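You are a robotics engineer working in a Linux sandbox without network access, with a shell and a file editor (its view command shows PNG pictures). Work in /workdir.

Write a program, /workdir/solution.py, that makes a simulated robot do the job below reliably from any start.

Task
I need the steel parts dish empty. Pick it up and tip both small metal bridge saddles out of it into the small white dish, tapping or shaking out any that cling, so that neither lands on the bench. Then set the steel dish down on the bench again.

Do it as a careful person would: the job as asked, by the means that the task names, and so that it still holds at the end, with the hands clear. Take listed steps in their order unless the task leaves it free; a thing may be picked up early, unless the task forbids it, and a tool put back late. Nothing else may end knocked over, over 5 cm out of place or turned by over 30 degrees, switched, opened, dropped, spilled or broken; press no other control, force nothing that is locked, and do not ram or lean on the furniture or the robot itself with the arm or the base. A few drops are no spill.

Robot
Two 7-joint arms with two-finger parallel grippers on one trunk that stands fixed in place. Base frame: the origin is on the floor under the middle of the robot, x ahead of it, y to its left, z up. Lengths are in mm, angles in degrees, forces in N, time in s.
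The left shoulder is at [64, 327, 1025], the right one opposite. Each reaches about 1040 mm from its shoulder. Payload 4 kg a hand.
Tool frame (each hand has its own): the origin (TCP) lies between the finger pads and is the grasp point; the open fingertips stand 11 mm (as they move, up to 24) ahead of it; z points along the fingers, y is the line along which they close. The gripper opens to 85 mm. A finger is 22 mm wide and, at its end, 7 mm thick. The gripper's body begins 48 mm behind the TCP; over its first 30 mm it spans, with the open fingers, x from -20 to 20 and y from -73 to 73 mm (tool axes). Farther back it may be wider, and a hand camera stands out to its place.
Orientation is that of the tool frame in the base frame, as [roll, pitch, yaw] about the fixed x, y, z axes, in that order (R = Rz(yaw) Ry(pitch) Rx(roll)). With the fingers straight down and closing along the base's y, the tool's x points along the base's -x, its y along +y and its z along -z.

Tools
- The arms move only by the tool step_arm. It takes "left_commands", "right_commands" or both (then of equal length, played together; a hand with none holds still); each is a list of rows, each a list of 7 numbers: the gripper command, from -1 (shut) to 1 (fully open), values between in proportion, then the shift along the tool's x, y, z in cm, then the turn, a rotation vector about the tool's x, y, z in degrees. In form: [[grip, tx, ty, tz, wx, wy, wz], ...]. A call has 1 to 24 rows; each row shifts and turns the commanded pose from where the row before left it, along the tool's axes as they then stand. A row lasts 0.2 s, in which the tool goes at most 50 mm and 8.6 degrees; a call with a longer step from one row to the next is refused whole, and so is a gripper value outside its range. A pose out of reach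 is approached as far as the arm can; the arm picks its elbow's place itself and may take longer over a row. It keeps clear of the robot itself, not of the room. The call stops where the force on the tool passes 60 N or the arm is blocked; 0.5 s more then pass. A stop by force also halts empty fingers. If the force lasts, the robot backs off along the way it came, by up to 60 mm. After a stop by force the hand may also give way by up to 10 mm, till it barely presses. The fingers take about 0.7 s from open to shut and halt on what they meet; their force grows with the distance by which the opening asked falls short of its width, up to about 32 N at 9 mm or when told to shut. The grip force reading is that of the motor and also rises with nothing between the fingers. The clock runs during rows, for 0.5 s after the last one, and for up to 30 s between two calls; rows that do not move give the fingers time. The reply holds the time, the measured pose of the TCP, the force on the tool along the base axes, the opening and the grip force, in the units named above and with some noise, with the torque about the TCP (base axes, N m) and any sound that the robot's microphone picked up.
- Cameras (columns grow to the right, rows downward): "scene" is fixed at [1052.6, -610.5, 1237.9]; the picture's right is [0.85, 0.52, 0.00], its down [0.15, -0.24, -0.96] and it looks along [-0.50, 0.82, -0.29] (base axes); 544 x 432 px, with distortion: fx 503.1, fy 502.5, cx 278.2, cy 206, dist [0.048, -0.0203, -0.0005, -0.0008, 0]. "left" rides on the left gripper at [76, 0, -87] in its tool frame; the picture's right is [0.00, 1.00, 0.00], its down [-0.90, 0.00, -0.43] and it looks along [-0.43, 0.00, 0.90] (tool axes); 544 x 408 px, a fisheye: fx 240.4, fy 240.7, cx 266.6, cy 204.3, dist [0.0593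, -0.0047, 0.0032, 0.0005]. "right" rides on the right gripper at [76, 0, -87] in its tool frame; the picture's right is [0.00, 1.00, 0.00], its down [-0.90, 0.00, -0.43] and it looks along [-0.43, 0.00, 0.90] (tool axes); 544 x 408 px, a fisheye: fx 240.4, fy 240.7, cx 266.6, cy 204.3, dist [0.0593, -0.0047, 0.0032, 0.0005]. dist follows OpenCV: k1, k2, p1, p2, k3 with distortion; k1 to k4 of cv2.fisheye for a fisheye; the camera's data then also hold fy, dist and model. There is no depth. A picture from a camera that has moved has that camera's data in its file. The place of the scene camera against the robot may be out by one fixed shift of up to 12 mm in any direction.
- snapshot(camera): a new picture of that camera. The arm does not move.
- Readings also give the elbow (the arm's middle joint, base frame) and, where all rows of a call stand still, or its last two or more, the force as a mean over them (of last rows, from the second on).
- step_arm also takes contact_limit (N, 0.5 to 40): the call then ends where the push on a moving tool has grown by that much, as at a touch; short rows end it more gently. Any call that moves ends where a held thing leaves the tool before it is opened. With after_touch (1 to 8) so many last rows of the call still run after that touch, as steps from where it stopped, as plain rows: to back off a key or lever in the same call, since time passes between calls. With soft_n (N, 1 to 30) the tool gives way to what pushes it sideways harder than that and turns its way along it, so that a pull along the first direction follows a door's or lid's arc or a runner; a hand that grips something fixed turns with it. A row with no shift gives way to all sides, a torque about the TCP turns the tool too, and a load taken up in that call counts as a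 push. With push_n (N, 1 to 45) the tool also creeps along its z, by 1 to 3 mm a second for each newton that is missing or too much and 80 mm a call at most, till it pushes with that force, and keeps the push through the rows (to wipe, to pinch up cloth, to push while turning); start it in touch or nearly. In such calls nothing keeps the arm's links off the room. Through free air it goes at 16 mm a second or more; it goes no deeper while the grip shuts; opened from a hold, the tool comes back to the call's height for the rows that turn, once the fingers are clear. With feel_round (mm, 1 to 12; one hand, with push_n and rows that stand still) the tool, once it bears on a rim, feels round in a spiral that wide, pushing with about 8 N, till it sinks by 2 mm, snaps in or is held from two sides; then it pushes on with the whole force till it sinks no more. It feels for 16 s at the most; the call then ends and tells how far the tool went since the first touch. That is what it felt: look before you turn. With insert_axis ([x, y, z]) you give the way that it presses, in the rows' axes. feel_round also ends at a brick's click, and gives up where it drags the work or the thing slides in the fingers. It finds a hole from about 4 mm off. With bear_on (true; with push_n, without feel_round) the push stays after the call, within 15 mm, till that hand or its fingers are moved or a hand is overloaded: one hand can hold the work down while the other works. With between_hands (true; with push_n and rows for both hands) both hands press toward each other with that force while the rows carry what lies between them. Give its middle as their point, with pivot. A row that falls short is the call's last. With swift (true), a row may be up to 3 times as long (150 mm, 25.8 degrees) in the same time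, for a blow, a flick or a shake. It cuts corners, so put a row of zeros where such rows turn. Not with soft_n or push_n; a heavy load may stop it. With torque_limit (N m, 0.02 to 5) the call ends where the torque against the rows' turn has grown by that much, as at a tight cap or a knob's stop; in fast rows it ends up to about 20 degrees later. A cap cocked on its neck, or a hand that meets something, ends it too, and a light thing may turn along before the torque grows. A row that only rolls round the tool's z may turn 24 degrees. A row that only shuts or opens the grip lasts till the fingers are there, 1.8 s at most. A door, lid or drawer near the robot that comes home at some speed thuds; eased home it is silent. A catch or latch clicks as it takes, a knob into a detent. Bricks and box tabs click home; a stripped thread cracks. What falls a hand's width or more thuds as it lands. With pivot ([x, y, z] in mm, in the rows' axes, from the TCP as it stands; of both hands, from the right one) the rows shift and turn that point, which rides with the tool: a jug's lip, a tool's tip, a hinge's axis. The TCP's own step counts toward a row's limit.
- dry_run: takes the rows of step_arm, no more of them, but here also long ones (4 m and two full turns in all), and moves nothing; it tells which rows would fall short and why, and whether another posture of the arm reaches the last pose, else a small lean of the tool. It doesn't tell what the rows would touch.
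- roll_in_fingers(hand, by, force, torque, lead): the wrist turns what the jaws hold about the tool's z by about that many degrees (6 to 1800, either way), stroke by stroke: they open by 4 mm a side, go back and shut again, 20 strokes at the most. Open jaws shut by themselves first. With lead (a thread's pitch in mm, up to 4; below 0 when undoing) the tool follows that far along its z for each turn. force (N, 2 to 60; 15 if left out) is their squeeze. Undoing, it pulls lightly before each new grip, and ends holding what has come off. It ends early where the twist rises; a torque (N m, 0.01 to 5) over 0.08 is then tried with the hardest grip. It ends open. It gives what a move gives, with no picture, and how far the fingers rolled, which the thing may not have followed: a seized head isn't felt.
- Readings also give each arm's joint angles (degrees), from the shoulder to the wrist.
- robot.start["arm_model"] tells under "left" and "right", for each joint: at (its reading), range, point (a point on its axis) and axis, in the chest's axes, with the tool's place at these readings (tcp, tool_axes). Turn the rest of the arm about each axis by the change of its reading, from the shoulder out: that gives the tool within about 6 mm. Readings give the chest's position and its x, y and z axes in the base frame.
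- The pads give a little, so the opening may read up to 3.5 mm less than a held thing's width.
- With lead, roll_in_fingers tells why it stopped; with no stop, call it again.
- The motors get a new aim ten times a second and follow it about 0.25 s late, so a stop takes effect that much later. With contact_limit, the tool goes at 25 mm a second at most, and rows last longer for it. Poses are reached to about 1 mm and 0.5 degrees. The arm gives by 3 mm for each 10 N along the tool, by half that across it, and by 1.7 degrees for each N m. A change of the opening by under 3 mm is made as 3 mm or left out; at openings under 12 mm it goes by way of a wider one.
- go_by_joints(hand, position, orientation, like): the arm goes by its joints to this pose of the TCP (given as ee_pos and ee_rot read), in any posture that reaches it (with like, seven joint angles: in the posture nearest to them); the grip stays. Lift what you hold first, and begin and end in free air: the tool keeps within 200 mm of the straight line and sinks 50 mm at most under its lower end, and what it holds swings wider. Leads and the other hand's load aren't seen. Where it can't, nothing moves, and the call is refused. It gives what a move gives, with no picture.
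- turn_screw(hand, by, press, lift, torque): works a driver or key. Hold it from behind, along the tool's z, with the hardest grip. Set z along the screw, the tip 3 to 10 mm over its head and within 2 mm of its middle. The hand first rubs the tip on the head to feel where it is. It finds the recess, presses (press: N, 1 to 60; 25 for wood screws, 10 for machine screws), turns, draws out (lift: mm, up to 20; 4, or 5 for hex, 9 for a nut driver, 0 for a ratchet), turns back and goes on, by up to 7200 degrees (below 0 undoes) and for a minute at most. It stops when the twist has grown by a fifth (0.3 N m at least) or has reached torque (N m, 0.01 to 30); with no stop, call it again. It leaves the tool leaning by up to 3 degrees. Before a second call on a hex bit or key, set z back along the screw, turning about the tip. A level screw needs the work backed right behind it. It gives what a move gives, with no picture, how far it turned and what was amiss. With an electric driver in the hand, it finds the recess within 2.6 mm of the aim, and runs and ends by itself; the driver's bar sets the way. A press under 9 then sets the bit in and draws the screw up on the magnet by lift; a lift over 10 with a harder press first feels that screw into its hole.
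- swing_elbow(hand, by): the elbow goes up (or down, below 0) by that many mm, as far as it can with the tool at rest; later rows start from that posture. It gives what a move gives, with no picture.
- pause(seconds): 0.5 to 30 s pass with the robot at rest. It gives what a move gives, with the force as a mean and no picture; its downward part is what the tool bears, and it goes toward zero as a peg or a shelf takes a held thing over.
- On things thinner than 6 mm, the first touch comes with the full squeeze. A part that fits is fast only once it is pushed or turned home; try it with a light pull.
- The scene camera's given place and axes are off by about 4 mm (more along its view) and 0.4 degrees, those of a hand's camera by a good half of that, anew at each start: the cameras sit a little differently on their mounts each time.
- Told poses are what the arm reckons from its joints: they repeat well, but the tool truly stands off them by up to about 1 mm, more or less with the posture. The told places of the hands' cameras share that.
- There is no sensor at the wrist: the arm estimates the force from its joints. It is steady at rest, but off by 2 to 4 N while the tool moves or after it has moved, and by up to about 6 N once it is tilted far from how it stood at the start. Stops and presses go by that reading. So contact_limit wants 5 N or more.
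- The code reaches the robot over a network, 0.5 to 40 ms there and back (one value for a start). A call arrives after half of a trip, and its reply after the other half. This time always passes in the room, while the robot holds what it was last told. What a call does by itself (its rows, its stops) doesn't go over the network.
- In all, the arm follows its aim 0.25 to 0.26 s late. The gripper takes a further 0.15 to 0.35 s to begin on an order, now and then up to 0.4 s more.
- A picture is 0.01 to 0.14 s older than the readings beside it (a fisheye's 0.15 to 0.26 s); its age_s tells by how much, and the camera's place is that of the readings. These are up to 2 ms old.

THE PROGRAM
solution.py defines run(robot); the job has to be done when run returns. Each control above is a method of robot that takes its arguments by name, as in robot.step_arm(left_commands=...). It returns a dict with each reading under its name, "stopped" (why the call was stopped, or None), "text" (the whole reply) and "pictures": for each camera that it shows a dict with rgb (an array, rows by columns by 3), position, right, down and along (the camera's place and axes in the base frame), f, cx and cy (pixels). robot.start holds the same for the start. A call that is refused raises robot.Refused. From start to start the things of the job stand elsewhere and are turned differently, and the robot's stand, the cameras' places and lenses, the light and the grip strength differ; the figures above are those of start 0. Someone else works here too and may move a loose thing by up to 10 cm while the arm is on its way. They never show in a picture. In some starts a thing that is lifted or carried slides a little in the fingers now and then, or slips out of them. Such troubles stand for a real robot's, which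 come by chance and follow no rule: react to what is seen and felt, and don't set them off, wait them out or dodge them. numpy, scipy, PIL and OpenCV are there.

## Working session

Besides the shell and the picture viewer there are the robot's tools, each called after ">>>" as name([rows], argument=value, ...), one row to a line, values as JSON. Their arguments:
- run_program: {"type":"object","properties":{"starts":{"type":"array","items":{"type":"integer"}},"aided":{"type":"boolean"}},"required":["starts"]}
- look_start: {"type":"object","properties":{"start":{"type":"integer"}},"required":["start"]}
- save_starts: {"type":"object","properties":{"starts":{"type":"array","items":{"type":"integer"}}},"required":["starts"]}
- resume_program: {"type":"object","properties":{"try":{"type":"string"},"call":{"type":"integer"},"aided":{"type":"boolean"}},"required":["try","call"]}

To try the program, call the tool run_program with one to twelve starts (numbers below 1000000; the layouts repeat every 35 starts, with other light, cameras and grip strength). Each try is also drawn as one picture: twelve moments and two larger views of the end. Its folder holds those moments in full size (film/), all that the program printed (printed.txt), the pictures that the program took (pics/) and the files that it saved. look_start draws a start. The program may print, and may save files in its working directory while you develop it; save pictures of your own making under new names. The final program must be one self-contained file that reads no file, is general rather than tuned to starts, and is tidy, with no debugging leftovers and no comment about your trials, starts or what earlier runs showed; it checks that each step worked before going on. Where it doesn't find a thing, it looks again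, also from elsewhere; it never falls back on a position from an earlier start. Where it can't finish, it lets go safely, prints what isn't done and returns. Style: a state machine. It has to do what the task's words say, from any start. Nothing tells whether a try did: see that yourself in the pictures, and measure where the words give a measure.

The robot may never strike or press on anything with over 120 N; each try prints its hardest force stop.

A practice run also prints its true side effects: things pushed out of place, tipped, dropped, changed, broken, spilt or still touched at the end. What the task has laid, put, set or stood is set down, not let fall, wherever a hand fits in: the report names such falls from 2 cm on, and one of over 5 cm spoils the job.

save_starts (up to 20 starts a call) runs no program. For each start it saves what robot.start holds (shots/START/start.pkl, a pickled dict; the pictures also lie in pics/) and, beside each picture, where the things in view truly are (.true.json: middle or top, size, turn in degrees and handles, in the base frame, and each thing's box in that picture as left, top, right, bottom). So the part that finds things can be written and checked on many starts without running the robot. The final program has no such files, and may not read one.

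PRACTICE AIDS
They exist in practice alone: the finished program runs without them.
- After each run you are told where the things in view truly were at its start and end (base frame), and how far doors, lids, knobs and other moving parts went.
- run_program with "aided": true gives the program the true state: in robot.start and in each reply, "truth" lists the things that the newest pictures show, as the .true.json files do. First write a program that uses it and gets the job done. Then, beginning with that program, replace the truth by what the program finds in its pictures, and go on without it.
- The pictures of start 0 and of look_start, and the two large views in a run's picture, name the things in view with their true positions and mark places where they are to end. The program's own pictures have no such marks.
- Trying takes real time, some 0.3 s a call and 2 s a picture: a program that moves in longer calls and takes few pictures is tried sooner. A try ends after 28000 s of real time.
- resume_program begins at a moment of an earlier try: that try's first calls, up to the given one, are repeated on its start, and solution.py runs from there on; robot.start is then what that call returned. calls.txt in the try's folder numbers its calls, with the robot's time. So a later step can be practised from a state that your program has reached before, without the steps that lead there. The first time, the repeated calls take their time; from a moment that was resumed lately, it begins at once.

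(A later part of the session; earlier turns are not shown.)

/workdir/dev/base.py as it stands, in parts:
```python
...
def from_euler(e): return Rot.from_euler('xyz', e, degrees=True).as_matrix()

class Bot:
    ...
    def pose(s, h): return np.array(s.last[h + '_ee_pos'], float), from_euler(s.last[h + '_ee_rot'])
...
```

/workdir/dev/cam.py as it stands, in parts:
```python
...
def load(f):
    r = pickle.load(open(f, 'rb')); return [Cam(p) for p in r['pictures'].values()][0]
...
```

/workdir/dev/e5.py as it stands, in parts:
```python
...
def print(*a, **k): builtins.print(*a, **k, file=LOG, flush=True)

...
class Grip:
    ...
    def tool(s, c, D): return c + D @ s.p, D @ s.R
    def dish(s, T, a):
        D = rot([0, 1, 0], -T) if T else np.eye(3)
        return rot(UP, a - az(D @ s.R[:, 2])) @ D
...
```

>>> run_program(starts=[4,5,6,7,9,10,11,12,13,14,16,29], aided=true)

```text
start 4: the program ran to its end; ended at 50 s after 33 calls; force stops 0; side effects: none; picture: runs/007_start4/film.png
truly, at the start (base frame, mm): steel parts dish middle [900.0, -50.0, 865.0], turned -90.0 degrees; small oil dish middle [845.0, 193.0, 864.0], turned -84.0 degrees; bridge saddle middle [900.0, -65.0, 867.0], turned -90.0 degrees; bridge saddle middle [900.0, -35.0, 867.0], turned -90.0 degrees
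truly, at the end (base frame, mm): steel parts dish middle [899.0, -48.0, 865.0], turned -91.0 degrees; small oil dish middle [845.0, 193.0, 864.0], turned -84.0 degrees; bridge saddle middle [840.0, 192.0, 857.0], turned 7.0 degrees; bridge saddle middle [850.0, 181.0, 859.0], turned -13.0 degrees; stained rag middle [1128.0, 296.0, 880.0], its own corners [[1111.0, 388.0, 854.0], [1077.0, 216.0, 855.0], [1150.0, 207.0, 857.0], [1178.0, 356.0, 853.0]], 71% lying open; truss rod wrench middle [1136.0, 144.0, 858.0], turned -90.0 degrees; maple offcut middle [1138.0, 304.0, 880.0], turned -100.0 degrees; yellow duster middle [892.0, 568.0, 851.0], its own corners [[758.0, 705.0, 851.0], [754.0, 445.0, 851.0], [1017.0, 438.0, 851.0], [1021.0, 698.0, 851.0]], 100% lying open; neck rest middle [1200.0, 252.0, 877.0], turned -90.0 degrees; felt polishing wheel middle [1217.0, 185.0, 867.0], turned to -0.0 degrees (shut 0.0, open 360.0); low e tuning key middle [1142.0, 462.0, 884.0], turned to 0.0 degrees (shut 0.0, open 360.0); grey ruled work mat middle [1185.0, 0.0, 854.0], turned -90.0 degrees
truly, parts that move: felt polishing wheel turns from 0 (shut) to 360 (open) degrees: -0 at the start, -0 to -0 on the way, -0 at the end; low e tuning key turns from 0 (shut) to 360 (open) degrees: 0 at the start, 0 to 0 on the way, 0 at the end; a string tuning key turns from 0 (shut) to 360 (open) degrees: 0 at the start, 0 to 0 on the way, 0 at the end; d string tuning key turns from 0 (shut) to 360 (open) degrees: 0 at the start, 0 to 0 on the way, 0 at the end; bass knob turns from 0 (shut) to 300 (open) degrees: 0 at the start, 0 to 0 on the way, 0 at the end

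start 5: the program ran to its end; ended at 52 s after 34 calls; force stops 0; side effects: none; picture: runs/007_start5/film.png
truly, at the start (base frame, mm): steel parts dish middle [850.0, -150.0, 865.0], turned -90.0 degrees; small oil dish middle [740.0, -16.0, 864.0], turned 67.0 degrees; bridge saddle middle [850.0, -165.0, 867.0], turned -90.0 degrees; bridge saddle middle [850.0, -135.0, 867.0], turned -90.0 degrees
truly, at the end (base frame, mm): steel parts dish middle [853.0, -147.0, 865.0], turned -85.0 degrees; small oil dish middle [740.0, -16.0, 864.0], turned 67.0 degrees; bridge saddle middle [751.0, -16.0, 859.0], turned 24.0 degrees; bridge saddle middle [730.0, -17.0, 857.0], turned 122.0 degrees; truss rod wrench middle [1086.0, 44.0, 858.0], turned -90.0 degrees; stained rag middle [1078.0, 196.0, 880.0], its own corners [[1061.0, 287.0, 854.0], [1027.0, 116.0, 855.0], [1100.0, 107.0, 857.0], [1128.0, 256.0, 853.0]], 71% lying open; grey ruled work mat middle [1135.0, -100.0, 854.0], turned -90.0 degrees
truly, parts that move: felt polishing wheel turns from 0 (shut) to 360 (open) degrees: -0 at the start, -0 to -0 on the way, -0 at the end

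start 6: the program ran to its end; ended at 53 s after 34 calls; force stops 0; side effects: none; picture: runs/007_start6/film.png
truly, at the start (base frame, mm): steel parts dish middle [800.0, -100.0, 865.0], turned -90.0 degrees; small oil dish middle [691.0, 83.0, 864.0], turned -168.0 degrees; bridge saddle middle [800.0, -115.0, 867.0], turned -90.0 degrees; bridge saddle middle [800.0, -85.0, 867.0], turned -90.0 degrees
truly, at the end (base frame, mm): steel parts dish middle [800.0, -101.0, 865.0], turned -87.0 degrees; small oil dish middle [691.0, 83.0, 864.0], turned -168.0 degrees; bridge saddle middle [679.0, 89.0, 864.0], turned -145.0 degrees; bridge saddle middle [689.0, 83.0, 857.0], turned 164.0 degrees; truss rod wrench middle [1036.0, 94.0, 858.0], turned -90.0 degrees; stained rag middle [1028.0, 246.0, 880.0], its own corners [[1011.0, 337.0, 854.0], [977.0, 166.0, 855.0], [1050.0, 157.0, 857.0], [1078.0, 306.0, 853.0]], 71% lying open; maple offcut middle [1038.0, 254.0, 880.0], turned -100.0 degrees; grey ruled work mat middle [1085.0, -50.0, 854.0], turned -90.0 degrees
truly, parts that move: felt polishing wheel turns from 0 (shut) to 360 (open) degrees: -0 at the start, -0 to -0 on the way, -0 at the end

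start 7: the program ran to its end; ended at 49 s after 33 calls; force stops 0; side effects: none; picture: runs/007_start7/film.png
truly, at the start (base frame, mm): steel parts dish middle [900.0, -50.0, 865.0], turned -90.0 degrees; small oil dish middle [958.0, 186.0, 864.0], turned -104.0 degrees; bridge saddle middle [900.0, -65.0, 867.0], turned -90.0 degrees; bridge saddle middle [900.0, -35.0, 867.0], turned -90.0 degrees
truly, at the end (base frame, mm): steel parts dish middle [899.0, -49.0, 865.0], turned -92.0 degrees; small oil dish middle [958.0, 186.0, 864.0], turned -104.0 degrees; bridge saddle middle [965.0, 185.0, 865.0], turned -65.0 degrees; bridge saddle middle [965.0, 186.0, 857.0], turned 103.0 degrees; truss rod wrench middle [1136.0, 144.0, 858.0], turned -90.0 degrees; stained rag middle [1128.0, 296.0, 880.0], its own corners [[1111.0, 387.0, 854.0], [1077.0, 216.0, 855.0], [1150.0, 207.0, 857.0], [1178.0, 356.0, 853.0]], 71% lying open; neck rest middle [1200.0, 252.0, 877.0], turned -90.0 degrees; felt polishing wheel middle [1217.0, 185.0, 867.0], turned to -0.0 degrees (shut 0.0, open 360.0); grey ruled work mat middle [1185.0, 0.0, 854.0], turned -90.0 degrees; low e tuning key middle [1142.0, 462.0, 884.0], turned to 0.0 degrees (shut 0.0, open 360.0); black bench mat middle [1233.0, 334.0, 851.0], turned -90.0 degrees; small oil bottle middle [1269.0, 242.0, 878.0], turned -90.0 degrees; shim packet middle [1245.0, 34.0, 858.0], turned -70.0 degrees; black key case middle [1273.0, 96.0, 859.0], turned -82.0 degrees; long blue microfibre cloth middle [1290.0, 156.0, 869.0]; cordless rotary tool middle [1296.0, 208.0, 881.0], turned 106.0 degrees
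truly, parts that move: felt polishing wheel turns from 0 (shut) to 360 (open) degrees: -0 at the start, -0 to -0 on the way, -0 at the end; low e tuning key turns from 0 (shut) to 360 (open) degrees: 0 at the start, 0 to 0 on the way, 0 at the end; fan rotor turns from 0 (shut) to 360 (open) degrees: -0 at the start, -0 to -0 on the way, -0 at the end; fan head turns from -20 (shut) to 20 (open) degrees: 0 at the start, 0 to 0 on the way, 0 at the end; bass knob turns from 0 (shut) to 300 (open) degrees: 0 at the start, 0 to 0 on the way, 0 at the end

start 9: the program ran to its end; ended at 53 s after 33 calls; force stops 0; side effects: none; picture: runs/007_start9/film.png
truly, at the start (base frame, mm): steel parts dish middle [850.0, -150.0, 865.0], turned -90.0 degrees; small oil dish middle [908.0, 142.0, 864.0], turned 137.0 degrees; bridge saddle middle [850.0, -165.0, 867.0], turned -90.0 degrees; bridge saddle middle [850.0, -135.0, 867.0], turned -90.0 degrees
truly, at the end (base frame, mm): steel parts dish middle [848.0, -147.0, 865.0], turned -91.0 degrees; small oil dish middle [908.0, 143.0, 864.0], turned 137.0 degrees; bridge saddle middle [904.0, 149.0, 857.0], turned 62.0 degrees; bridge saddle middle [905.0, 132.0, 864.0], turned 148.0 degrees; stained rag middle [1078.0, 196.0, 880.0], its own corners [[1061.0, 288.0, 854.0], [1027.0, 116.0, 855.0], [1100.0, 107.0, 857.0], [1128.0, 256.0, 853.0]], 71% lying open; maple offcut middle [1088.0, 204.0, 880.0], turned -100.0 degrees; truss rod wrench middle [1086.0, 44.0, 858.0], turned -90.0 degrees; neck rest middle [1150.0, 152.0, 877.0], turned -90.0 degrees; low e tuning key middle [1092.0, 362.0, 884.0], turned to 0.0 degrees (shut 0.0, open 360.0); felt polishing wheel middle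 [1167.0, 85.0, 867.0], turned to -0.0 degrees (shut 0.0, open 360.0); yellow duster middle [842.0, 468.0, 851.0], its own corners [[708.0, 605.0, 851.0], [704.0, 345.0, 851.0], [967.0, 338.0, 851.0], [971.0, 598.0, 851.0]], 100% lying open; black bench mat middle [1183.0, 234.0, 851.0], turned -90.0 degrees; a string tuning key middle [1096.0, 398.0, 884.0], turned to 0.0 degrees (shut 0.0, open 360.0); small oil bottle middle [1219.0, 142.0, 878.0], turned -90.0 degrees; d string tuning key middle [1099.0, 434.0, 884.0], turned to 0.0 degrees (shut 0.0, open 360.0); white plug adapter middle [1241.0, 186.0, 907.0], turned 115.0 degrees
truly, parts that move: felt polishing wheel turns from 0 (shut) to 360 (open) degrees: -0 at the start, -0 to -0 on the way, -0 at the end; low e tuning key turns from 0 (shut) to 360 (open) degrees: 0 at the start, 0 to 0 on the way, 0 at the end; a string tuning key turns from 0 (shut) to 360 (open) degrees: 0 at the start, 0 to 0 on the way, 0 at the end; fan rotor turns from 0 (shut) to 360 (open) degrees: -0 at the start, -0 to -0 on the way, -0 at the end; fan head turns from -20 (shut) to 20 (open) degrees: 0 at the start, 0 to 0 on the way, 0 at the end; rotary tool switch slides from 0 (shut) to 8 (open) mm: 0 at the start, 0 to 0 on the way, 0 at the end; bass knob turns from 0 (shut) to 300 (open) degrees: 0 at the start, 0 to 0 on the way, 0 at the end; d string tuning key turns from 0 (shut) to 360 (open) degrees: 0 at the start, 0 to 0 on the way, 0 at the end

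start 10: the program ran to its end; ended at 52 s after 35 calls; force stops 0; side effects: none; picture: runs/007_start10/film.png
truly, at the start (base frame, mm): steel parts dish middle [850.0, -150.0, 865.0], turned -90.0 degrees; small oil dish middle [748.0, 66.0, 864.0], turned -57.0 degrees; bridge saddle middle [850.0, -165.0, 867.0], turned -90.0 degrees; bridge saddle middle [850.0, -135.0, 867.0], turned -90.0 degrees
truly, at the end (base frame, mm): steel parts dish middle [850.0, -152.0, 865.0], turned -89.0 degrees; small oil dish middle [748.0, 66.0, 864.0], turned -57.0 degrees; bridge saddle middle [731.0, 69.0, 864.0], turned 153.0 degrees; bridge saddle middle [737.0, 61.0, 859.0], turned -17.0 degrees; truss rod wrench middle [1086.0, 44.0, 858.0], turned -90.0 degrees; stained rag middle [1078.0, 196.0, 880.0], its own corners [[1061.0, 287.0, 854.0], [1027.0, 116.0, 855.0], [1100.0, 107.0, 857.0], [1128.0, 256.0, 853.0]], 71% lying open; maple offcut middle [1088.0, 204.0, 880.0], turned -100.0 degrees; yellow duster middle [842.0, 468.0, 851.0], its own corners [[708.0, 605.0, 851.0], [704.0, 345.0, 851.0], [967.0, 337.0, 851.0], [971.0, 598.0, 851.0]], 100% lying open
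truly, parts that move: felt polishing wheel turns from 0 (shut) to 360 (open) degrees: -0 at the start, -0 to -0 on the way, -0 at the end; low e tuning key turns from 0 (shut) to 360 (open) degrees: 0 at the start, 0 to 0 on the way, 0 at the end

start 11: the program ran to its end; ended at 50 s after 34 calls; force stops 0; side effects: none; picture: runs/007_start11/film.png
truly, at the start (base frame, mm): steel parts dish middle [900.0, -100.0, 865.0], turned -90.0 degrees; small oil dish middle [809.0, 122.0, 864.0], turned -43.0 degrees; bridge saddle middle [900.0, -115.0, 867.0], turned -90.0 degrees; bridge saddle middle [900.0, -85.0, 867.0], turned -90.0 degrees
truly, at the end (base frame, mm): steel parts dish middle [900.0, -101.0, 865.0], turned -91.0 degrees; small oil dish middle [809.0, 122.0, 864.0], turned -43.0 degrees; bridge saddle middle [794.0, 122.0, 859.0], turned 91.0 degrees; bridge saddle middle [815.0, 132.0, 857.0], turned 97.0 degrees; truss rod wrench middle [1136.0, 94.0, 858.0], turned -90.0 degrees; stained rag middle [1128.0, 246.0, 880.0], its own corners [[1111.0, 337.0, 854.0], [1077.0, 166.0, 855.0], [1150.0, 157.0, 857.0], [1178.0, 306.0, 853.0]], 71% lying open; maple offcut middle [1138.0, 254.0, 880.0], turned -100.0 degrees; yellow duster middle [892.0, 518.0, 851.0], its own corners [[758.0, 655.0, 851.0], [754.0, 395.0, 851.0], [1017.0, 387.0, 851.0], [1021.0, 648.0, 851.0]], 100% lying open; neck rest middle [1200.0, 202.0, 877.0], turned -90.0 degrees; grey ruled work mat middle [1185.0, -50.0, 854.0], turned -90.0 degrees; felt polishing wheel middle [1217.0, 135.0, 867.0], turned to -0.0 degrees (shut 0.0, open 360.0)
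truly, parts that move: felt polishing wheel turns from 0 (shut) to 360 (open) degrees: -0 at the start, -0 to -0 on the way, -0 at the end; low e tuning key turns from 0 (shut) to 360 (open) degrees: 0 at the start, 0 to 0 on the way, 0 at the end

start 12: the program ran to its end; ended at 49 s after 33 calls; force stops 0; side effects: none; picture: runs/007_start12/film.png
truly, at the start (base frame, mm): steel parts dish middle [900.0, -100.0, 865.0], turned -90.0 degrees; small oil dish middle [840.0, 180.0, 864.0], turned 82.0 degrees; bridge saddle middle [900.0, -115.0, 867.0], turned -90.0 degrees; bridge saddle middle [900.0, -85.0, 867.0], turned -90.0 degrees
truly, at the end (base frame, mm): steel parts dish middle [898.0, -97.0, 865.0], turned -91.0 degrees; small oil dish middle [840.0, 180.0, 864.0], turned 82.0 degrees; bridge saddle middle [849.0, 173.0, 857.0], turned 15.0 degrees; bridge saddle middle [830.0, 186.0, 859.0], turned 16.0 degrees; stained rag middle [1128.0, 246.0, 880.0], its own corners [[1111.0, 337.0, 854.0], [1077.0, 166.0, 855.0], [1150.0, 157.0, 857.0], [1178.0, 306.0, 853.0]], 71% lying open; maple offcut middle [1138.0, 254.0, 880.0], turned -100.0 degrees; yellow duster middle [892.0, 518.0, 851.0], its own corners [[758.0, 655.0, 851.0], [754.0, 395.0, 851.0], [1017.0, 387.0, 851.0], [1021.0, 648.0, 851.0]], 100% lying open; truss rod wrench middle [1136.0, 94.0, 858.0], turned -90.0 degrees; neck rest middle [1200.0, 202.0, 877.0], turned -90.0 degrees; low e tuning key middle [1142.0, 412.0, 884.0], turned to 0.0 degrees (shut 0.0, open 360.0); felt polishing wheel middle [1217.0, 135.0, 867.0], turned to -0.0 degrees (shut 0.0, open 360.0); a string tuning key middle [1146.0, 448.0, 884.0], turned to 0.0 degrees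 (shut 0.0, open 360.0); black bench mat middle [1233.0, 284.0, 851.0], turned -90.0 degrees
truly, parts that move: felt polishing wheel turns from 0 (shut) to 360 (open) degrees: -0 at the start, -0 to -0 on the way, -0 at the end; low e tuning key turns from 0 (shut) to 360 (open) degrees: 0 at the start, 0 to 0 on the way, 0 at the end; a string tuning key turns from 0 (shut) to 360 (open) degrees: 0 at the start, 0 to 0 on the way, 0 at the end; d string tuning key turns from 0 (shut) to 360 (open) degrees: 0 at the start, 0 to 0 on the way, 0 at the end; bass knob turns from 0 (shut) to 300 (open) degrees: 0 at the start, 0 to 0 on the way, 0 at the end

start 13: the program ran to its end; ended at 51 s after 33 calls; force stops 0; side effects: none; picture: runs/007_start13/film.png
truly, at the start (base frame, mm): steel parts dish middle [800.0, -100.0, 865.0], turned -90.0 degrees; small oil dish middle [880.0, 152.0, 864.0], turned 2.0 degrees; bridge saddle middle [800.0, -115.0, 867.0], turned -90.0 degrees; bridge saddle middle [800.0, -85.0, 867.0], turned -90.0 degrees
truly, at the end (base frame, mm): steel parts dish middle [800.0, -97.0, 865.0], turned -93.0 degrees; small oil dish middle [880.0, 152.0, 864.0], turned 2.0 degrees; bridge saddle middle [879.0, 158.0, 857.0], turned -54.0 degrees; bridge saddle middle [863.0, 146.0, 859.0], turned 141.0 degrees; stained rag middle [1028.0, 246.0, 880.0], its own corners [[1011.0, 337.0, 854.0], [977.0, 166.0, 855.0], [1050.0, 157.0, 857.0], [1078.0, 306.0, 853.0]], 71% lying open; truss rod wrench middle [1036.0, 94.0, 858.0], turned -90.0 degrees; neck rest middle [1100.0, 202.0, 877.0], turned -90.0 degrees; felt polishing wheel middle [1117.0, 135.0, 867.0], turned to -0.0 degrees (shut 0.0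, open 360.0); low e tuning key middle [1042.0, 412.0, 884.0], turned to 0.0 degrees (shut 0.0, open 360.0); black bench mat middle [1133.0, 284.0, 851.0], turned -90.0 degrees; grey ruled work mat middle [1085.0, -50.0, 854.0], turned -90.0 degrees; small oil bottle middle [1169.0, 192.0, 878.0], turned -90.0 degrees; white plug adapter middle [1191.0, 235.0, 907.0], turned 115.0 degrees; a string tuning key middle [1046.0, 448.0, 884.0], turned to 0.0 degrees (shut 0.0, open 360.0); long blue microfibre cloth middle [1190.0, 106.0, 869.0]; wax tin middle [1186.0, 230.0, 870.0], turned -60.0 degrees
truly, parts that move: felt polishing wheel turns from 0 (shut) to 360 (open) degrees: -0 at the start, -0 to -0 on the way, -0 at the end; low e tuning key turns from 0 (shut) to 360 (open) degrees: 0 at the start, 0 to 0 on the way, 0 at the end; fan rotor turns from 0 (shut) to 360 (open) degrees: -0 at the start, -0 to -0 on the way, -0 at the end; fan head turns from -20 (shut) to 20 (open) degrees: 0 at the start, 0 to 0 on the way, 0 at the end; rotary tool switch slides from 0 (shut) to 8 (open) mm: 0 at the start, 0 to 0 on the way, 0 at the end; bass knob turns from 0 (shut) to 300 (open) degrees: 0 at the start, 0 to 0 on the way, 0 at the end; a string tuning key turns from 0 (shut) to 360 (open) degrees: 0 at the start, 0 to 0 on the way, 0 at the end

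start 14: the program ran to its end; ended at 55 s after 33 calls; force stops 0; side effects: none; picture: runs/007_start14/film.png
truly, at the start (base frame, mm): steel parts dish middle [900.0, -150.0, 865.0], turned -90.0 degrees; small oil dish middle [907.0, 167.0, 864.0], turned -112.0 degrees; bridge saddle middle [900.0, -165.0, 867.0], turned -90.0 degrees; bridge saddle middle [900.0, -135.0, 867.0], turned -90.0 degrees
truly, at the end (base frame, mm): steel parts dish middle [896.0, -146.0, 865.0], turned -96.0 degrees; small oil dish middle [907.0, 167.0, 864.0], turned -112.0 degrees; bridge saddle middle [894.0, 163.0, 859.0], turned 174.0 degrees; bridge saddle middle [909.0, 157.0, 857.0], turned 29.0 degrees; stained rag middle [1128.0, 196.0, 880.0], its own corners [[1111.0, 287.0, 854.0], [1077.0, 116.0, 855.0], [1150.0, 107.0, 857.0], [1178.0, 256.0, 853.0]], 71% lying open; maple offcut middle [1138.0, 204.0, 880.0], turned -100.0 degrees; yellow duster middle [892.0, 468.0, 851.0], its own corners [[758.0, 605.0, 851.0], [754.0, 345.0, 851.0], [1017.0, 337.0, 851.0], [1021.0, 598.0, 851.0]], 100% lying open; truss rod wrench middle [1136.0, 44.0, 858.0], turned -90.0 degrees; low e tuning key middle [1142.0, 362.0, 884.0], turned to 0.0 degrees (shut 0.0, open 360.0); neck rest middle [1200.0, 152.0, 877.0], turned -90.0 degrees; a string tuning key middle [1146.0, 398.0, 884.0], turned to 0.0 degrees (shut 0.0, open 360.0); felt polishing wheel middle [1217.0, 85.0, 867.0], turned to -0.0 degrees (shut 0.0, open 360.0); black bench mat middle [1233.0, 234.0, 851.0], turned -90.0 degrees; d string tuning key middle [1149.0, 434.0, 884.0], turned to 0.0 degrees (shut 0.0, open 360.0); small oil bottle middle [1269.0, 142.0, 878.0], turned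 -90.0 degrees; white plug adapter middle [1291.0, 185.0, 907.0], turned 115.0 degrees
truly, parts that move: felt polishing wheel turns from 0 (shut) to 360 (open) degrees: -0 at the start, -0 to -0 on the way, -0 at the end; low e tuning key turns from 0 (shut) to 360 (open) degrees: 0 at the start, 0 to 0 on the way, 0 at the end; a string tuning key turns from 0 (shut) to 360 (open) degrees: 0 at the start, 0 to 0 on the way, 0 at the end; d string tuning key turns from 0 (shut) to 360 (open) degrees: 0 at the start, 0 to 0 on the way, 0 at the end; bass knob turns from 0 (shut) to 300 (open) degrees: 0 at the start, 0 to 0 on the way, 0 at the end

start 16: the program ran to its end; ended at 53 s after 33 calls; force stops 0; side effects: none; picture: runs/007_start16/film.png
truly, at the start (base frame, mm): steel parts dish middle [850.0, -50.0, 865.0], turned -90.0 degrees; small oil dish middle [818.0, 297.0, 864.0], turned -155.0 degrees; bridge saddle middle [850.0, -65.0, 867.0], turned -90.0 degrees; bridge saddle middle [850.0, -35.0, 867.0], turned -90.0 degrees
truly, at the end (base frame, mm): steel parts dish middle [849.0, -46.0, 865.0], turned -92.0 degrees; small oil dish middle [818.0, 297.0, 864.0], turned -155.0 degrees; bridge saddle middle [823.0, 301.0, 857.0], turned 46.0 degrees; bridge saddle middle [807.0, 288.0, 857.0], turned -146.0 degrees; yellow duster middle [842.0, 568.0, 851.0], its own corners [[708.0, 705.0, 851.0], [704.0, 445.0, 851.0], [967.0, 437.0, 851.0], [971.0, 698.0, 851.0]], 100% lying open; stained rag middle [1078.0, 296.0, 880.0], its own corners [[1061.0, 387.0, 854.0], [1027.0, 216.0, 855.0], [1100.0, 207.0, 857.0], [1128.0, 356.0, 853.0]], 71% lying open; maple offcut middle [1088.0, 304.0, 880.0], turned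 -100.0 degrees; truss rod wrench middle [1086.0, 144.0, 858.0], turned -90.0 degrees; low e tuning key middle [1092.0, 462.0, 884.0], turned to 0.0 degrees (shut 0.0, open 360.0); a string tuning key middle [1096.0, 498.0, 884.0], turned to 0.0 degrees (shut 0.0, open 360.0); neck rest middle [1150.0, 252.0, 877.0], turned -90.0 degrees; d string tuning key middle [1099.0, 534.0, 884.0], turned to 0.0 degrees (shut 0.0, open 360.0); felt polishing wheel middle [1167.0, 185.0, 867.0], turned to -0.0 degrees (shut 0.0, open 360.0); black bench mat middle [1183.0, 334.0, 851.0], turned -90.0 degrees; small oil bottle middle [1219.0, 242.0, 878.0], turned -90.0 degrees
truly, parts that move: felt polishing wheel turns from 0 (shut) to 360 (open) degrees: -0 at the start, -0 to -0 on the way, -0 at the end; fan rotor turns from 0 (shut) to 360 (open) degrees: -0 at the start, -0 to -0 on the way, -0 at the end; fan head turns from -20 (shut) to 20 (open) degrees: 0 at the start, 0 to 0 on the way, 0 at the end; low e tuning key turns from 0 (shut) to 360 (open) degrees: 0 at the start, 0 to 0 on the way, 0 at the end; a string tuning key turns from 0 (shut) to 360 (open) degrees: 0 at the start, 0 to 0 on the way, 0 at the end; d string tuning key turns from 0 (shut) to 360 (open) degrees: 0 at the start, 0 to 0 on the way, 0 at the end

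start 29: the program ran to its end; ended at 52 s after 33 calls; force stops 0; side effects: none; picture: runs/007_start29/film.png
truly, at the start (base frame, mm): steel parts dish middle [850.0, -150.0, 865.0], turned -90.0 degrees; small oil dish middle [735.0, -124.0, 864.0], turned -86.0 degrees; bridge saddle middle [850.0, -165.0, 867.0], turned -90.0 degrees; bridge saddle middle [850.0, -135.0, 867.0], turned -90.0 degrees
truly, at the end (base frame, mm): steel parts dish middle [853.0, -154.0, 865.0], turned -93.0 degrees; small oil dish middle [735.0, -124.0, 864.0], turned -86.0 degrees; bridge saddle middle [735.0, -133.0, 857.0], turned -82.0 degrees; bridge saddle middle [717.0, -115.0, 864.0], turned 71.0 degrees; truss rod wrench middle [1086.0, 44.0, 858.0], turned -90.0 degrees; grey ruled work mat middle [1135.0, -100.0, 854.0], turned -90.0 degrees
truly, parts that move: felt polishing wheel turns from 0 (shut) to 360 (open) degrees: -0 at the start, -0 to -0 on the way, -0 at the end
```

```bash
cd /workdir; for d in runs/007_start*; do echo "== $d $(grep 'PLAN' $d/log.txt | cut -c1-22) $(grep 'MOVED\|TEXT\|touch' $d/log.txt | cut -c1-70 | tr '\n' ' ') $(grep '^grip [0-9]\.' $d/log.txt | cut -c1-14)"; grep tilt $d/log.txt | sed 's/saddles.*//; s/   tilt //; s/ exp /\//; s/off //; s/  */ /g' | tr '\n' '|'; echo; done
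```

```text
== runs/007_start10 PLAN right 1 40 577 [  touch 1.8714096576437869  grip 4.8 37.4 
1/1 [ 2.4 -0.2 0.4] |1/1 [ 2.4 -0.2 0.4] |21/21 [ 2.4 -0.7 0.4] |42/42 [2.7 0.2 0.5] |86/86 [ 3.6 0.4 -0.4] |109/110 [ 3.4 -0.3 -0.4] |62/62 [ 3.3 -0.5 -0.3] |57/57 [3.2 0.2 0.4] |2/0 [ 1.7 -0.7 -0.1] |
== runs/007_start11 PLAN right 1 40 654 [  touch -1.2218363407350306  grip 5.3 41.3 
1/0 [ 1.5 -0.3 -2.7] |1/0 [ 1.5 -0.3 -2.7] |21/21 [ 1.2 0. -2.9] |28/28 [ 1.1 0.7 -2. ] |32/32 [ 0.4 0.5 -2. ] |108/109 [0.8 0.9 1.4] |61/62 [ 0.8 0.5 -1.2] |2/1 [ 2.3 1.3 -2.5] |2/0 [ 2.3 0.9 -2.2] |
== runs/007_start12 PLAN left -1 45 689 [  touch 0.5736821610053238  grip 5.7 38.6 
1/1 [ 1.7 3.7 -1.4] |1/1 [ 1.7 3.7 -2.4] |21/21 [ 1.5 3.6 -1.1] |62/62 [ 2.3 3.8 -1.6] |86/86 [ 1.9 3.3 -0.6] |109/110 [ 1.2 2.9 -0.1] |62/62 [ 1.2 2.7 -2.1] |2/0 [ 0.9 2.3 -2.7] |2/0 [ 1.3 2.2 -3. ] |
== runs/007_start13 PLAN left -1 40 621 [  touch 0.41638884254217684  grip 5.3 41.0 
1/0 [ 1.8 1.7 -1.4] |1/0 [ 1.8 1.7 -1.4] |21/20 [ 1. 2. -0.9] |35/34 [ 0.9 1.5 -1.2] |37/37 [ 1.8 1.6 -0.7] |110/110 [ 1.2 1.5 -0.3] |62/62 [ 1.7 1.3 -0.2] |1/0 [ 1.1 2.5 -0.9] |1/0 [ 1. 1.7 -1.5] |
== runs/007_start14 PLAN left -1 50 695 [  touch 1.7438577513535032  grip 5.7 23.3 
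2/0 [ 2.6 5.2 -1.6] |2/0 [ 2.6 5.2 -1.6] |21/21 [ 3.1 5.6 -1.6] |62/62 [ 3.1 6.2 -2.4] |85/86 [ 2.9 5.8 -2. ] |106/110 [0.7 5.9 1.4] |62/62 [ 2.2 5.3 -1.7] |2/0 [ 2.2 4.6 -2.5] |2/0 [ 1.8 4.6 -2. ] |
== runs/007_start16 PLAN left -1 40 641 [8 touch 0.2500364830108067  grip 5.8 41.6 
0/0 [ 1.9 0.5 -1.2] |0/0 [ 1.9 0.5 -1.2] |21/21 [ 2.6 1.3 -1.5] |62/62 [ 1.4 1.1 -1.1] |85/86 [ 1. 2. -1.4] |110/110 [ 1.1 1. -0.3] |62/62 [ 1.4 0.8 -1.5] |1/0 [ 2.8 0.1 -1.4] |1/0 [ 2.5 0.4 -1.6] |
== runs/007_start29 PLAN right 1 40 577 [  touch 0.9224815768772751  grip 4.8 24.0 
3/0 [ 2.9 -0.4 -3. ] |3/0 [ 2.9 -0.4 -3. ] |23/21 [ 2.4 0.2 -2.6] |62/62 [ 2.3 0.3 -1.3] |85/86 [ 1.5 -0. -1.1] |108/110 [1.1 0.1 0.4] |62/62 [ 1.2 0.8 -1.2] |7/0 [ 2.5 3.6 -6.2] |7/0 [ 2.8 3. -7. ] |
== runs/007_start4 PLAN left -1 40 686 [9 touch 0.9296868249083182  grip 5.5 29.0 
1/0 [ 2. 0.7 -0.5] |1/0 [ 2. 0.7 -0.5] |21/20 [ 2.8 0.8 -1.2] |37/37 [ 1.8 1. -1.3] |86/86 [ 1.8 0.8 -1.2] |110/110 [ 2.3 0.9 -0.4] |62/62 [ 2.1 0.9 -0.3] |58/58 [ 2.3 0.6 -1.6] |1/0 [ 2.2 0.4 -1. ] |
== runs/007_start5 PLAN right 1 40 577 [  touch 0.6067369095722921  grip 4.8 33.8 
1/0 [ 2.9 -0.3 -2.3] |1/0 [ 2.9 -0.3 -2.3] |22/20 [ 1.5 1.7 -4.8] |62/62 [ 1.3 1.7 -3.7] |87/86 [ -1.6 1.6 -10.1] |110/110 [-1.9 1.3 -9.5] |63/62 [ -3.1 3.3 -13.6] |16/0 [ 2. 1.5 -26.8] |6/0 [ -2.2 2.7 -18.4] |
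== runs/007_start6 PLAN right 1 40 542 [  touch 1.0540946305018704  grip 5.3 41.7 
0/0 [ 1.6 0.5 -1. ] |0/0 [ 1.6 0.5 -1. ] |20/20 [ 1.6 0. -0.4] |61/62 [ 0.9 2. -2.2] |84/86 [ 0.6 1.9 -1.6] |109/110 [ 0.4 1. -2.7] |61/61 [-0.1 0.8 -4. ] |2/1 [ 0.3 0.5 -5.8] |2/0 [ 0.3 0.3 -5.4] |
== runs/007_start7 PLAN left -1 40 688 [9 touch 1.1316320813305827  grip 5.6 42.6 
0/1 [1.2 1.1 0.1] |0/1 [1.2 1.1 0.1] |21/21 [1.7 1. 0.1] |23/23 [ 1.8 0.2 -0.8] |26/26 [ 1. 0.9 -0.9] |109/110 [1.9 0.2 0.5] |62/62 [ 2.4 -0.2 0.4] |1/0 [0.4 0.9 0.2] |1/0 [1.1 0.9 0.3] |
== runs/007_start9 PLAN left -1 40 688 [  touch 1.0184831426638563  grip 4.9 28.6 
1/0 [ 1.9 1.2 -1.9] |1/0 [ 1.9 1.2 -1.9] |21/20 [ 2.1 2.2 -2.2] |26/26 [ 1.6 1.3 -2.8] |30/29 [ 2.4 1.8 -2. ] |109/110 [ 0.9 1.5 -0.5] |62/62 [ 1.6 1.4 -1.5] |1/0 [ 1.9 1.3 -2.5] |1/0 [ 2. 2.2 -2.7] |
```

```bash
cd /workdir; for s in 13 10; do sed -n '/^grip [0-9]\./,/^grip 1/p' runs/007_start$s/log.txt | grep -v "^   " | cut -c1-190; echo; done; sed -n '/^grip [0-9]\./,/^grip 1/p' runs/007_start5/log.txt | grep -v "^   " | sed 's/err.*F/F/'| cut -c1-190
```

```text
grip 5.3 41.0 [0.9, -1.7, 1.3] [-0.45, 0.19, -0.11]
l t 21.1 err [ 0.2 -0.2  0.3] 0.3 q [  17.   56.  -21.   64. -144.  -20.  129.] F [1.8, 1.5, -4.1] w 5.3 40.9
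l t 23.8 err [0.3 0.3 0.1] 0.3 q [   2.   59.  -38.   52. -138.  -39.  166.] F [-0.6, 1.4, -3.1] w 5.3 40.9
l t 26.7 err [-21.1 -64.1 -18.7] 31.7 q [ -8.  74. -84.  48. -88. -57. 175.] F [1.3, 1.3, -3.3] w 5.3 40.5
l t 27.4 err [ 10.4 -33.9 -22.6] 54.4 q [ -8.  72. -80.  50. -90. -55. 176.] F [1.6, 0.5, -3.6] w 5.3 41.2
l t 31.1 err [-0.3  0.2 -0.2] 0.2 q [-19.  77. -61.  94.   5. -62. 146.] F [-0.2, 1.3, -5.3] w 5.3 41.6
l t 35.7 err [0.4 0.8 0.1] 0.1 q [ 11.  51.   6.  65. -39.  11.  92.] F [1.2, 1.9, -2.4] w 5.3 41.2
l t 40.7 err [ 0.9 -0.4  0.4] 0.4 q [ 40.  54.  30.  65. -56.  27.  12.] F [1.2, 1.7, -2.4] w 5.3 40.9
l t 41.6 err [ 1.   0.7 -0.8] 0.5 q [ 39.  55.  28.  66. -57.  26.  14.] F [0.5, 1.9, -3.7] w 5.3 40.9
l t 44.2 err [1.  1.1 1.5] 0.5 q [ 38.  56.  26.  67. -58.  23.  16.] F [1.5, 2.4, -1.5] w 5.3 40.8
grip 18.7 0.0 [0.6, -0.4, -1.0] [-0.16, -0.07, 0.12]

grip 4.8 37.4 [1.7, 1.0, -0.4] [0.33, -0.25, 0.03]
r t 21.5 err [-0.1 -0.9 -0.8] 0.6 q [  -1.   50.  -18.   77. -141.  -14.  123.] F [0.8, -1.4, -6.4] w 4.8 37.5
r t 24.9 err [-0.3  0.1 -1.3] 0.1 q [  -2.   54.  -39.   63. -133.  -34.  159.] F [-1.5, -0.9, -6.1] w 4.5 37.5
r t 27.5 err [ 36.  -67.9 -13.7] 26.9 q [ -6.  69. -78.  62. -88. -51. 175.] F [1.0, -0.2, -5.9] w 4.5 37.7
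r t 30.6 err [-1.2  0.3 -0.5] 0.4 q [ -5.  66. -64.  94. -26. -44. 147.] F [1.3, -0.4, -5.8] w 4.8 37.3
r t 32.9 err [-0.8  0.4 -0.2] 0.4 q [ -3.  75. -59. 104.   5. -68. 144.] F [-0.4, -1.9, -6.3] w 4.8 37.1
r t 35.4 err [-0.9  1.2 -0.2] 0.5 q [  1.  56. -51.  76. -81. -26. 168.] F [-0.7, -1.1, -4.0] w 4.8 37.7
r t 37.7 err [-15.5 229.8  73.7] 89.1 q [ -0.  60. -60.  68. -89. -34. 176.] F [-1.3, 0.1, -7.9] w 4.8 37.9
r t 43.8 err [-0.   0.3 -0.6] 0.3 q [-18.  62. -60.  76. -89. -37.  96.] F [-0.6, -0.7, -3.1] w 4.5 37.4
r t 46.4 err [-0.3 -0.5  1.3] 0.4 q [-18.  64. -58.  77. -87. -35.  94.] F [-2.0, 0.0, -3.2] w 4.5 37.3
grip 18.9 0.0 [-1.0, 0.2, -3.2] [0.14, -0.52, -0.14]

grip 4.8 33.8 [0.9, 2.0, 1.0] [-0.04, -0.21, 0.16]
r t 20.6 F [-0.6, 0.4, -4.2] w 4.8 33.9
r t 24.1 F [0.1, 1.3, -3.7] w 4.0 32.4
r t 27.5 F [0.5, 0.5, -2.2] w 4.0 32.9
r t 29.7 F [0.0, -0.1, -4.1] w 2.8 31.0
r t 31.9 F [0.6, -0.5, -4.1] w 2.8 31.1
r t 34.5 F [1.1, -0.3, 1.1] w 2.4 30.7
r t 42.3 F [0.1, 0.3, -2.6] w 3.2 30.4
r t 43.2 F [-0.9, 0.3, -0.9] w 2.8 30.8
STOP stopped in row 8 (right hand): the force on the tool changed by as much as was asked; the commanded pose now lies on the row's line, as far along as the tool got
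r t 45.5 F [-0.1, 0.0, 0.2] w 2.4 31.0
grip 18.8 0.2 [-0.5, 0.2, -0.2] [0.05, -0.25, 0.18]
```

```bash
cd /workdir; mkdir -p src; cat > src/10_head.py <<'E'
"""Empty the steel parts dish into the small white dish and set it down again.

The steel dish is wider than the jaws, so one hand pinches its wall, carries it
low over the bench, brings the lip opposite the pinch over the white dish and
tips it about that lip. Both dishes are found by their round rims. Lengths are
in mm, angles in degrees, places in the base frame unless stated otherwise.
"""
import math
from dataclasses import dataclass

import cv2
import numpy as np
from scipy.optimize import least_squares
from scipy.spatial.transform import Rotation

HANDS = ("left", "right")
UP = np.array([0.0, 0.0, 1.0])
FLAT = np.array([1.0, 1.0, 0.0])


@dataclass(frozen=True)
class Shape:
    """A round dish. Its frame lies in the middle of the rim, z up."""
    name: str
    radius: float
    height: float
    rings: tuple            # (radius, z, weight) of the edges seen from above


STEEL = Shape("steel dish", 49.0, 29.5, ((49.0, 0.0, 1.0), (40.5, -18.5, 0.6)))
WHITE = Shape("white dish", 33.0, 28.0, ((33.0, 0.0, 1.0),))
E
cat > src/20_geom.py <<'E'


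# ---------------------------------------------------------------- geometry

def unit(v):
    v = np.asarray(v, float)
    return v / np.linalg.norm(v)


def turn(axis, degrees):
    return Rotation.from_rotvec(unit(axis) * math.radians(degrees)).as_matrix()


def bearing(v):
    return math.degrees(math.atan2(v[1], v[0]))


def gap(a, b):
    """Level distance between two points."""
    return float(np.linalg.norm((a - b) * FLAT))


def circle(radius, z, count):
    a = np.linspace(0, 2 * np.pi, count, endpoint=False)
    return np.stack([radius * np.cos(a), radius * np.sin(a), np.full(count, z)], -1)


class Pose:
    """A place p and axes R (columns)."""

    def __init__(self, p, R=None):
        self.p = np.array(p, float)
        self.R = np.eye(3) if R is None else np.array(R, float)

    def __mul__(self, other):
        return Pose(self.p + self.R @ other.p, self.R @ other.R)

    def inverse(self):
        return Pose(-self.R.T @ self.p, self.R.T)

    def place(self, points):
        return np.asarray(points, float) @ self.R.T + self.p

    def shifted(self, by):
        return Pose(self.p + by, self.R)

    def offset(self, other):
        """Distance and angle to another pose."""
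        angle = Rotation.from_matrix(self.R.T @ other.R).magnitude()
        return float(np.linalg.norm(other.p - self.p)), math.degrees(angle)

    def tilt(self):
        return math.degrees(math.acos(np.clip(self.R[2, 2], -1, 1)))
E
cat > src/30_pic.py <<'E'


# ---------------------------------------------------------------- pictures

class Picture:
    """A camera picture with its lens model and a mask of what may be used."""

    def __init__(self, data):
        self.rgb = np.asarray(data["rgb"])
        self.origin = np.array(data["position"], float)
        self.axes = np.array([data["right"], data["down"], data["along"]], float)
        self.focal = np.array([data["f"], data.get("fy", data["f"])], float)
        self.middle = np.array([data["cx"], data["cy"]], float)
        self.dist = np.append(np.array(data.get("dist", []), float), np.zeros(5))
        self.fisheye = data.get("model") == "fisheye"
        # Brightness on a log scale, so that contrasts do not depend on the light.
        self.tone = np.log(self.rgb.astype(np.float32).mean(-1) + 12)
        self.clear = np.ones(self.tone.shape, np.uint8)

    def project(self, points):
        q = (np.asarray(points, float) - self.origin) @ self.axes.T
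        x, y, z, k = q[..., 0], q[..., 1], q[..., 2], self.dist
        if self.fisheye:
            r = np.hypot(x, y) + 1e-9
            t = np.arctan2(r, z)
            scale = t * (1 + k[0] * t**2 + k[1] * t**4 + k[2] * t**6 + k[3] * t**8) / r
            return np.stack([x * scale, y * scale], -1) * self.focal + self.middle
        x, y = (np.clip(v / np.maximum(z, 1e-6), -1.2, 1.2) for v in (x, y))
        r2 = x * x + y * y
        scale = 1 + k[0] * r2 + k[1] * r2**2 + k[4] * r2**3
        u = x * scale + 2 * k[2] * x * y + k[3] * (r2 + 2 * x * x)
        v = y * scale + 2 * k[3] * x * y + k[2] * (r2 + 2 * y * y)
        return np.stack([u, v], -1) * self.focal + self.middle

    def sample(self, image, pixels):
        pixels = pixels.astype(np.float32)
        return cv2.remap(image, pixels[..., 0], pixels[..., 1], cv2.INTER_LINEAR,
                         borderMode=cv2.BORDER_REPLICATE)

    def usable(self, pixels):
        pixels = pixels.astype(np.float32)
        return cv2.remap(self.clear, pixels[..., 0], pixels[..., 1], cv2.INTER_NEAREST) > 0

    def outline(self, points, margin=0):
        """Mask of the picture area covered by the convex hull of some points."""
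        mask = np.zeros_like(self.clear)
        hull = cv2.convexHull(np.round(self.project(points)).astype(np.int32))
        cv2.fillConvexPoly(mask, hull, 1)
        return cv2.dilate(mask, np.ones((2 * margin + 1, 2 * margin + 1), np.uint8))

    def hide(self, points, margin=3):
        self.clear[self.outline(points, margin) > 0] = 0

    def hide_gripper(self, tool, opening):
        """Masks the hand that carries this camera."""
        half = opening / 2
        tip = 11 + 13 * math.sqrt(max(0.0, 1 - (opening / 85) ** 2))
        pad = [(11, half, tip), (11, half + 8, tip), (11, half, tip - 42), (11, half + 14, tip - 42)]
        link = [(19, half + 1, tip - 40), (14, half + 33, tip - 38), (14, 66, -68), (19, 2, -62)]
        body = [(20, 0, -48), (20, 45, -48), (38, 0, -85), (30, 45, -85)]
        for part in (pad, link, body):
            for side in (1, -1):
                corners = np.array([(front * x, side * y, z) for x, y, z in part for front in (1, -1)])
                self.hide(tool.place(corners))
E
cat > src/40_rims.py <<'E'


def find_rim(picture, shape, z, area, avoid=None):
    """Searches area (x0, x1, y0, y1) for a level rim at height z.

    Returns its middle and a score that nears 1 where a clean edge runs all round.
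    """
    cell = 1.5
    border = shape.radius + 25
    xs = np.arange(area[0] - border, area[1] + border, cell)
    ys = np.arange(area[2] - border, area[3] + border, cell)
    grid = np.stack(np.meshgrid(xs, ys, [z], indexing="ij"), -1)[:, :, 0]
    pixels = picture.project(grid)
    seen = picture.usable(pixels).astype(np.float32)
    smooth = cv2.GaussianBlur(picture.tone, (0, 0), 0.8)
    du, dv = (picture.sample(cv2.Sobel(smooth, cv2.CV_32F, a, 1 - a, scale=1 / 8), pixels) for a in (1, 0))
    strength = du**2 + dv**2
    strength = seen * strength / (strength + 0.035**2)
    gx, gy = (du * d[..., 0] + dv * d[..., 1] for d in np.gradient(pixels, axis=(0, 1)))
    edge = strength * np.exp(2j * np.arctan2(gy, gx))

    reach = int(border / cell)
    kx, ky = np.mgrid[-reach:reach + 1, -reach:reach + 1] * cell
    r, across = np.hypot(kx, ky), 2 * np.arctan2(ky, kx)
    ring = np.exp(-0.5 * ((r - shape.radius) / 1.2) ** 2)
    around = 1.0 * ((r > shape.radius + 10) & (r < border))

    def mean(image, weights, total):
        return cv2.filter2D(image.astype(np.float32), -1, (weights / total.sum()).astype(np.float32))

    score = mean(edge.real, ring * np.cos(across), ring) + mean(edge.imag, ring * np.sin(across), ring)
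    score = score / np.maximum(mean(seen, ring, ring), 0.6) - 0.5 * mean(strength, around, around)
    if avoid is not None:
        score[np.linalg.norm((grid - avoid) * FLAT, axis=-1) < 60] = -1
    score, grid = (a[reach:-reach, reach:-reach] for a in (score, grid))
    best = np.unravel_index(np.argmax(score), score.shape)
    return grid[best], float(score[best])
E
cat > dev/evalfind.py <<'E'
import pickle, json, glob, time, sys
def tr(things,name):
    t=[x for x in things if x['name']==name]
    return np.array(t[0]['centre']) if t else None
def one(tag,pic,C,W):
    t=time.time()
    c,sc=find_rim(pic,STEEL,879.5,(600,1080,-450,500))
    w,sw=find_rim(pic,WHITE,878,(600,1080,-450,500),avoid=c)
    pic2=pic; keep=pic.clear.copy()
    pic.hide(C+circle(70,15,20),6); pic.hide(W+circle(50,0,20),6)
    _,fc=find_rim(pic,STEEL,879.5,(600,1080,-450,500)); _,fw=find_rim(pic,WHITE,878,(600,1080,-450,500))
    return (tag,round(gap(c,C)),round(sc,2),round(fc,2),round(gap(w,W)),round(sw,2),round(fw,2))
rows=[]
for d in sorted(glob.glob('shots/*'),key=lambda x:int(x[6:])):
    s=pickle.load(open(d+'/start.pkl','rb')); th=json.load(open(d+'/pics/000_scene.true.json'))['things']
    rows.append(one(d,Picture(s['pictures']['scene']),tr(th,'steel parts dish'),tr(th,'small oil dish')))
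for f in sorted(glob.glob('runs/*/snap_*survey.pkl')):
    r=pickle.load(open(f,'rb')); h=list(r['pictures'])[0]; p=Picture(r['pictures'][h])
    p.hide_gripper(Pose(r[h+'_ee_pos'],Rotation.from_euler('xyz',r[h+'_ee_rot'],degrees=True).as_matrix()),r[h+'_width'])
    C,W=tr(r['truth'],'steel parts dish'),tr(r['truth'],'small oil dish')
    if C is not None and W is not None: rows.append(one(f[5:16],p,C,W))
for r in rows: print(*r)
E
cat src/*.py dev/evalfind.py > /tmp/x.py; time python3 /tmp/x.py | column -c 200
```

```text
bash: column: command not found
Exception ignored on flushing sys.stdout:
BrokenPipeError: [Errno 32] Broken pipe

real	0m14.980s
user	0m14.025s
sys	0m1.312s
```

```bash
cd /workdir; python3 /tmp/x.py | sed 's/shots\///' | paste - - - 
```

```text
0 8 0.49 0.29 22 0.63 0.34	1 11 0.47 0.42 11 0.66 0.46	2 4 0.58 0.27 13 0.58 0.43
3 14 0.54 0.54 10 0.7 0.67	4 13 0.58 0.31 22 0.65 0.51	5 12 0.57 0.23 10 0.7 0.34
6 7 0.49 0.31 9 0.73 0.39	7 20 0.6 0.31 19 0.66 0.55	8 6 0.51 0.18 20 0.4 0.27
9 17 0.59 0.26 23 0.59 0.52	10 8 0.46 0.52 4 0.62 0.66	11 5 0.52 0.2 6 0.7 0.23
12 4 0.56 0.2 4 0.66 0.19	13 4 0.47 0.38 3 0.59 0.51	14 9 0.53 0.3 11 0.76 0.21
15 7 0.61 0.19 11 0.73 0.23	16 17 0.56 0.58 11 0.72 0.62	17 11 0.53 0.37 10 0.63 0.43
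18 20 0.51 0.39 36 0.7 0.82	19 17 0.59 0.25 16 0.63 0.33	20 11 0.54 0.3 9 0.73 0.44
21 9 0.7 0.19 6 0.66 0.22	22 18 0.37 0.46 9 0.66 0.49	23 12 0.49 0.43 8 0.64 0.47
24 13 0.57 0.3 8 0.58 0.33	25 7 0.57 0.29 8 0.58 0.36	26 13 0.49 0.39 12 0.62 0.46
27 11 0.62 0.26 22 0.57 0.39	28 11 0.47 0.45 11 0.66 0.47	29 8 0.58 0.22 7 0.76 0.22
30 13 0.45 0.47 6 0.65 0.51	31 10 0.56 0.39 9 0.66 0.6	32 9 0.58 0.24 10 0.61 0.31
33 10 0.48 0.37 21 0.61 0.75	34 11 0.56 0.23 11 0.55 0.32	007_start10 4 0.63 0.26 3 0.87 0.29
007_start11 5 0.55 0.31 3 0.75 0.25	007_start12 7 0.57 0.32 6 0.81 0.25	007_start13 5 0.55 0.34 5 0.52 0.43
007_start14 7 0.46 0.23 2 0.74 0.39	007_start16 3 0.57 0.26 8 0.77 0.26	007_start29 4 0.63 0.21 2 0.68 0.24
007_start4/ 4 0.55 0.27 3 0.74 0.31	007_start5/ 4 0.62 0.23 2 0.75 0.3	007_start6/ 7 0.69 0.21 6 0.88 0.26
007_start7/ 5 0.52 0.36 4 0.62 0.29	007_start9/ 6 0.56 0.38 0 0.63 0.26	
```

```bash
cd /workdir; cat > dev/t2.py <<'E'
import pickle, json
out=[]
for i in (18,33,3,16):
    s=pickle.load(open(f'shots/{i}/start.pkl','rb')); th=json.load(open(f'shots/{i}/pics/000_scene.true.json'))['things']
    pic=Picture(s['pictures']['scene']); C=np.array(th[0]['centre']); W=np.array(th[1]['centre'])
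    pic.hide(C+circle(70,15,20),6); pic.hide(W+circle(50,0,20),6)
    im=pic.rgb.copy(); im[pic.clear==0]//=2
    for sh,z,col in ((STEEL,879.5,(255,0,0)),(WHITE,878,(0,255,0))):
        c,f=find_rim(pic,sh,z,(600,1080,-450,500)); print(i,c,f)
        for u in pic.project(c+circle(sh.radius,0,24)): cv2.circle(im,tuple(int(x) for x in u),1,col,-1)
    out.append(im)
cv2.imwrite('pics/m.png',np.hstack(out)[130:,:,::-1])
E
cat src/*.py dev/t2.py | python3
```

```text
18 [805.  155.5 879.5] 0.3868197202682495
18 [789.5 173.  878. ] 0.8188998699188232
33 [835.   44.5 879.5] 0.3716970980167389
33 [842.   66.5 878. ] 0.748021125793457
3 [850.  -78.5 879.5] 0.5398705005645752
3 [857. -64. 878.] 0.6676152348518372
16 [841.   23.5 879.5] 0.5780324935913086
16 [843.5  36.5 878. ] 0.6236369013786316
```

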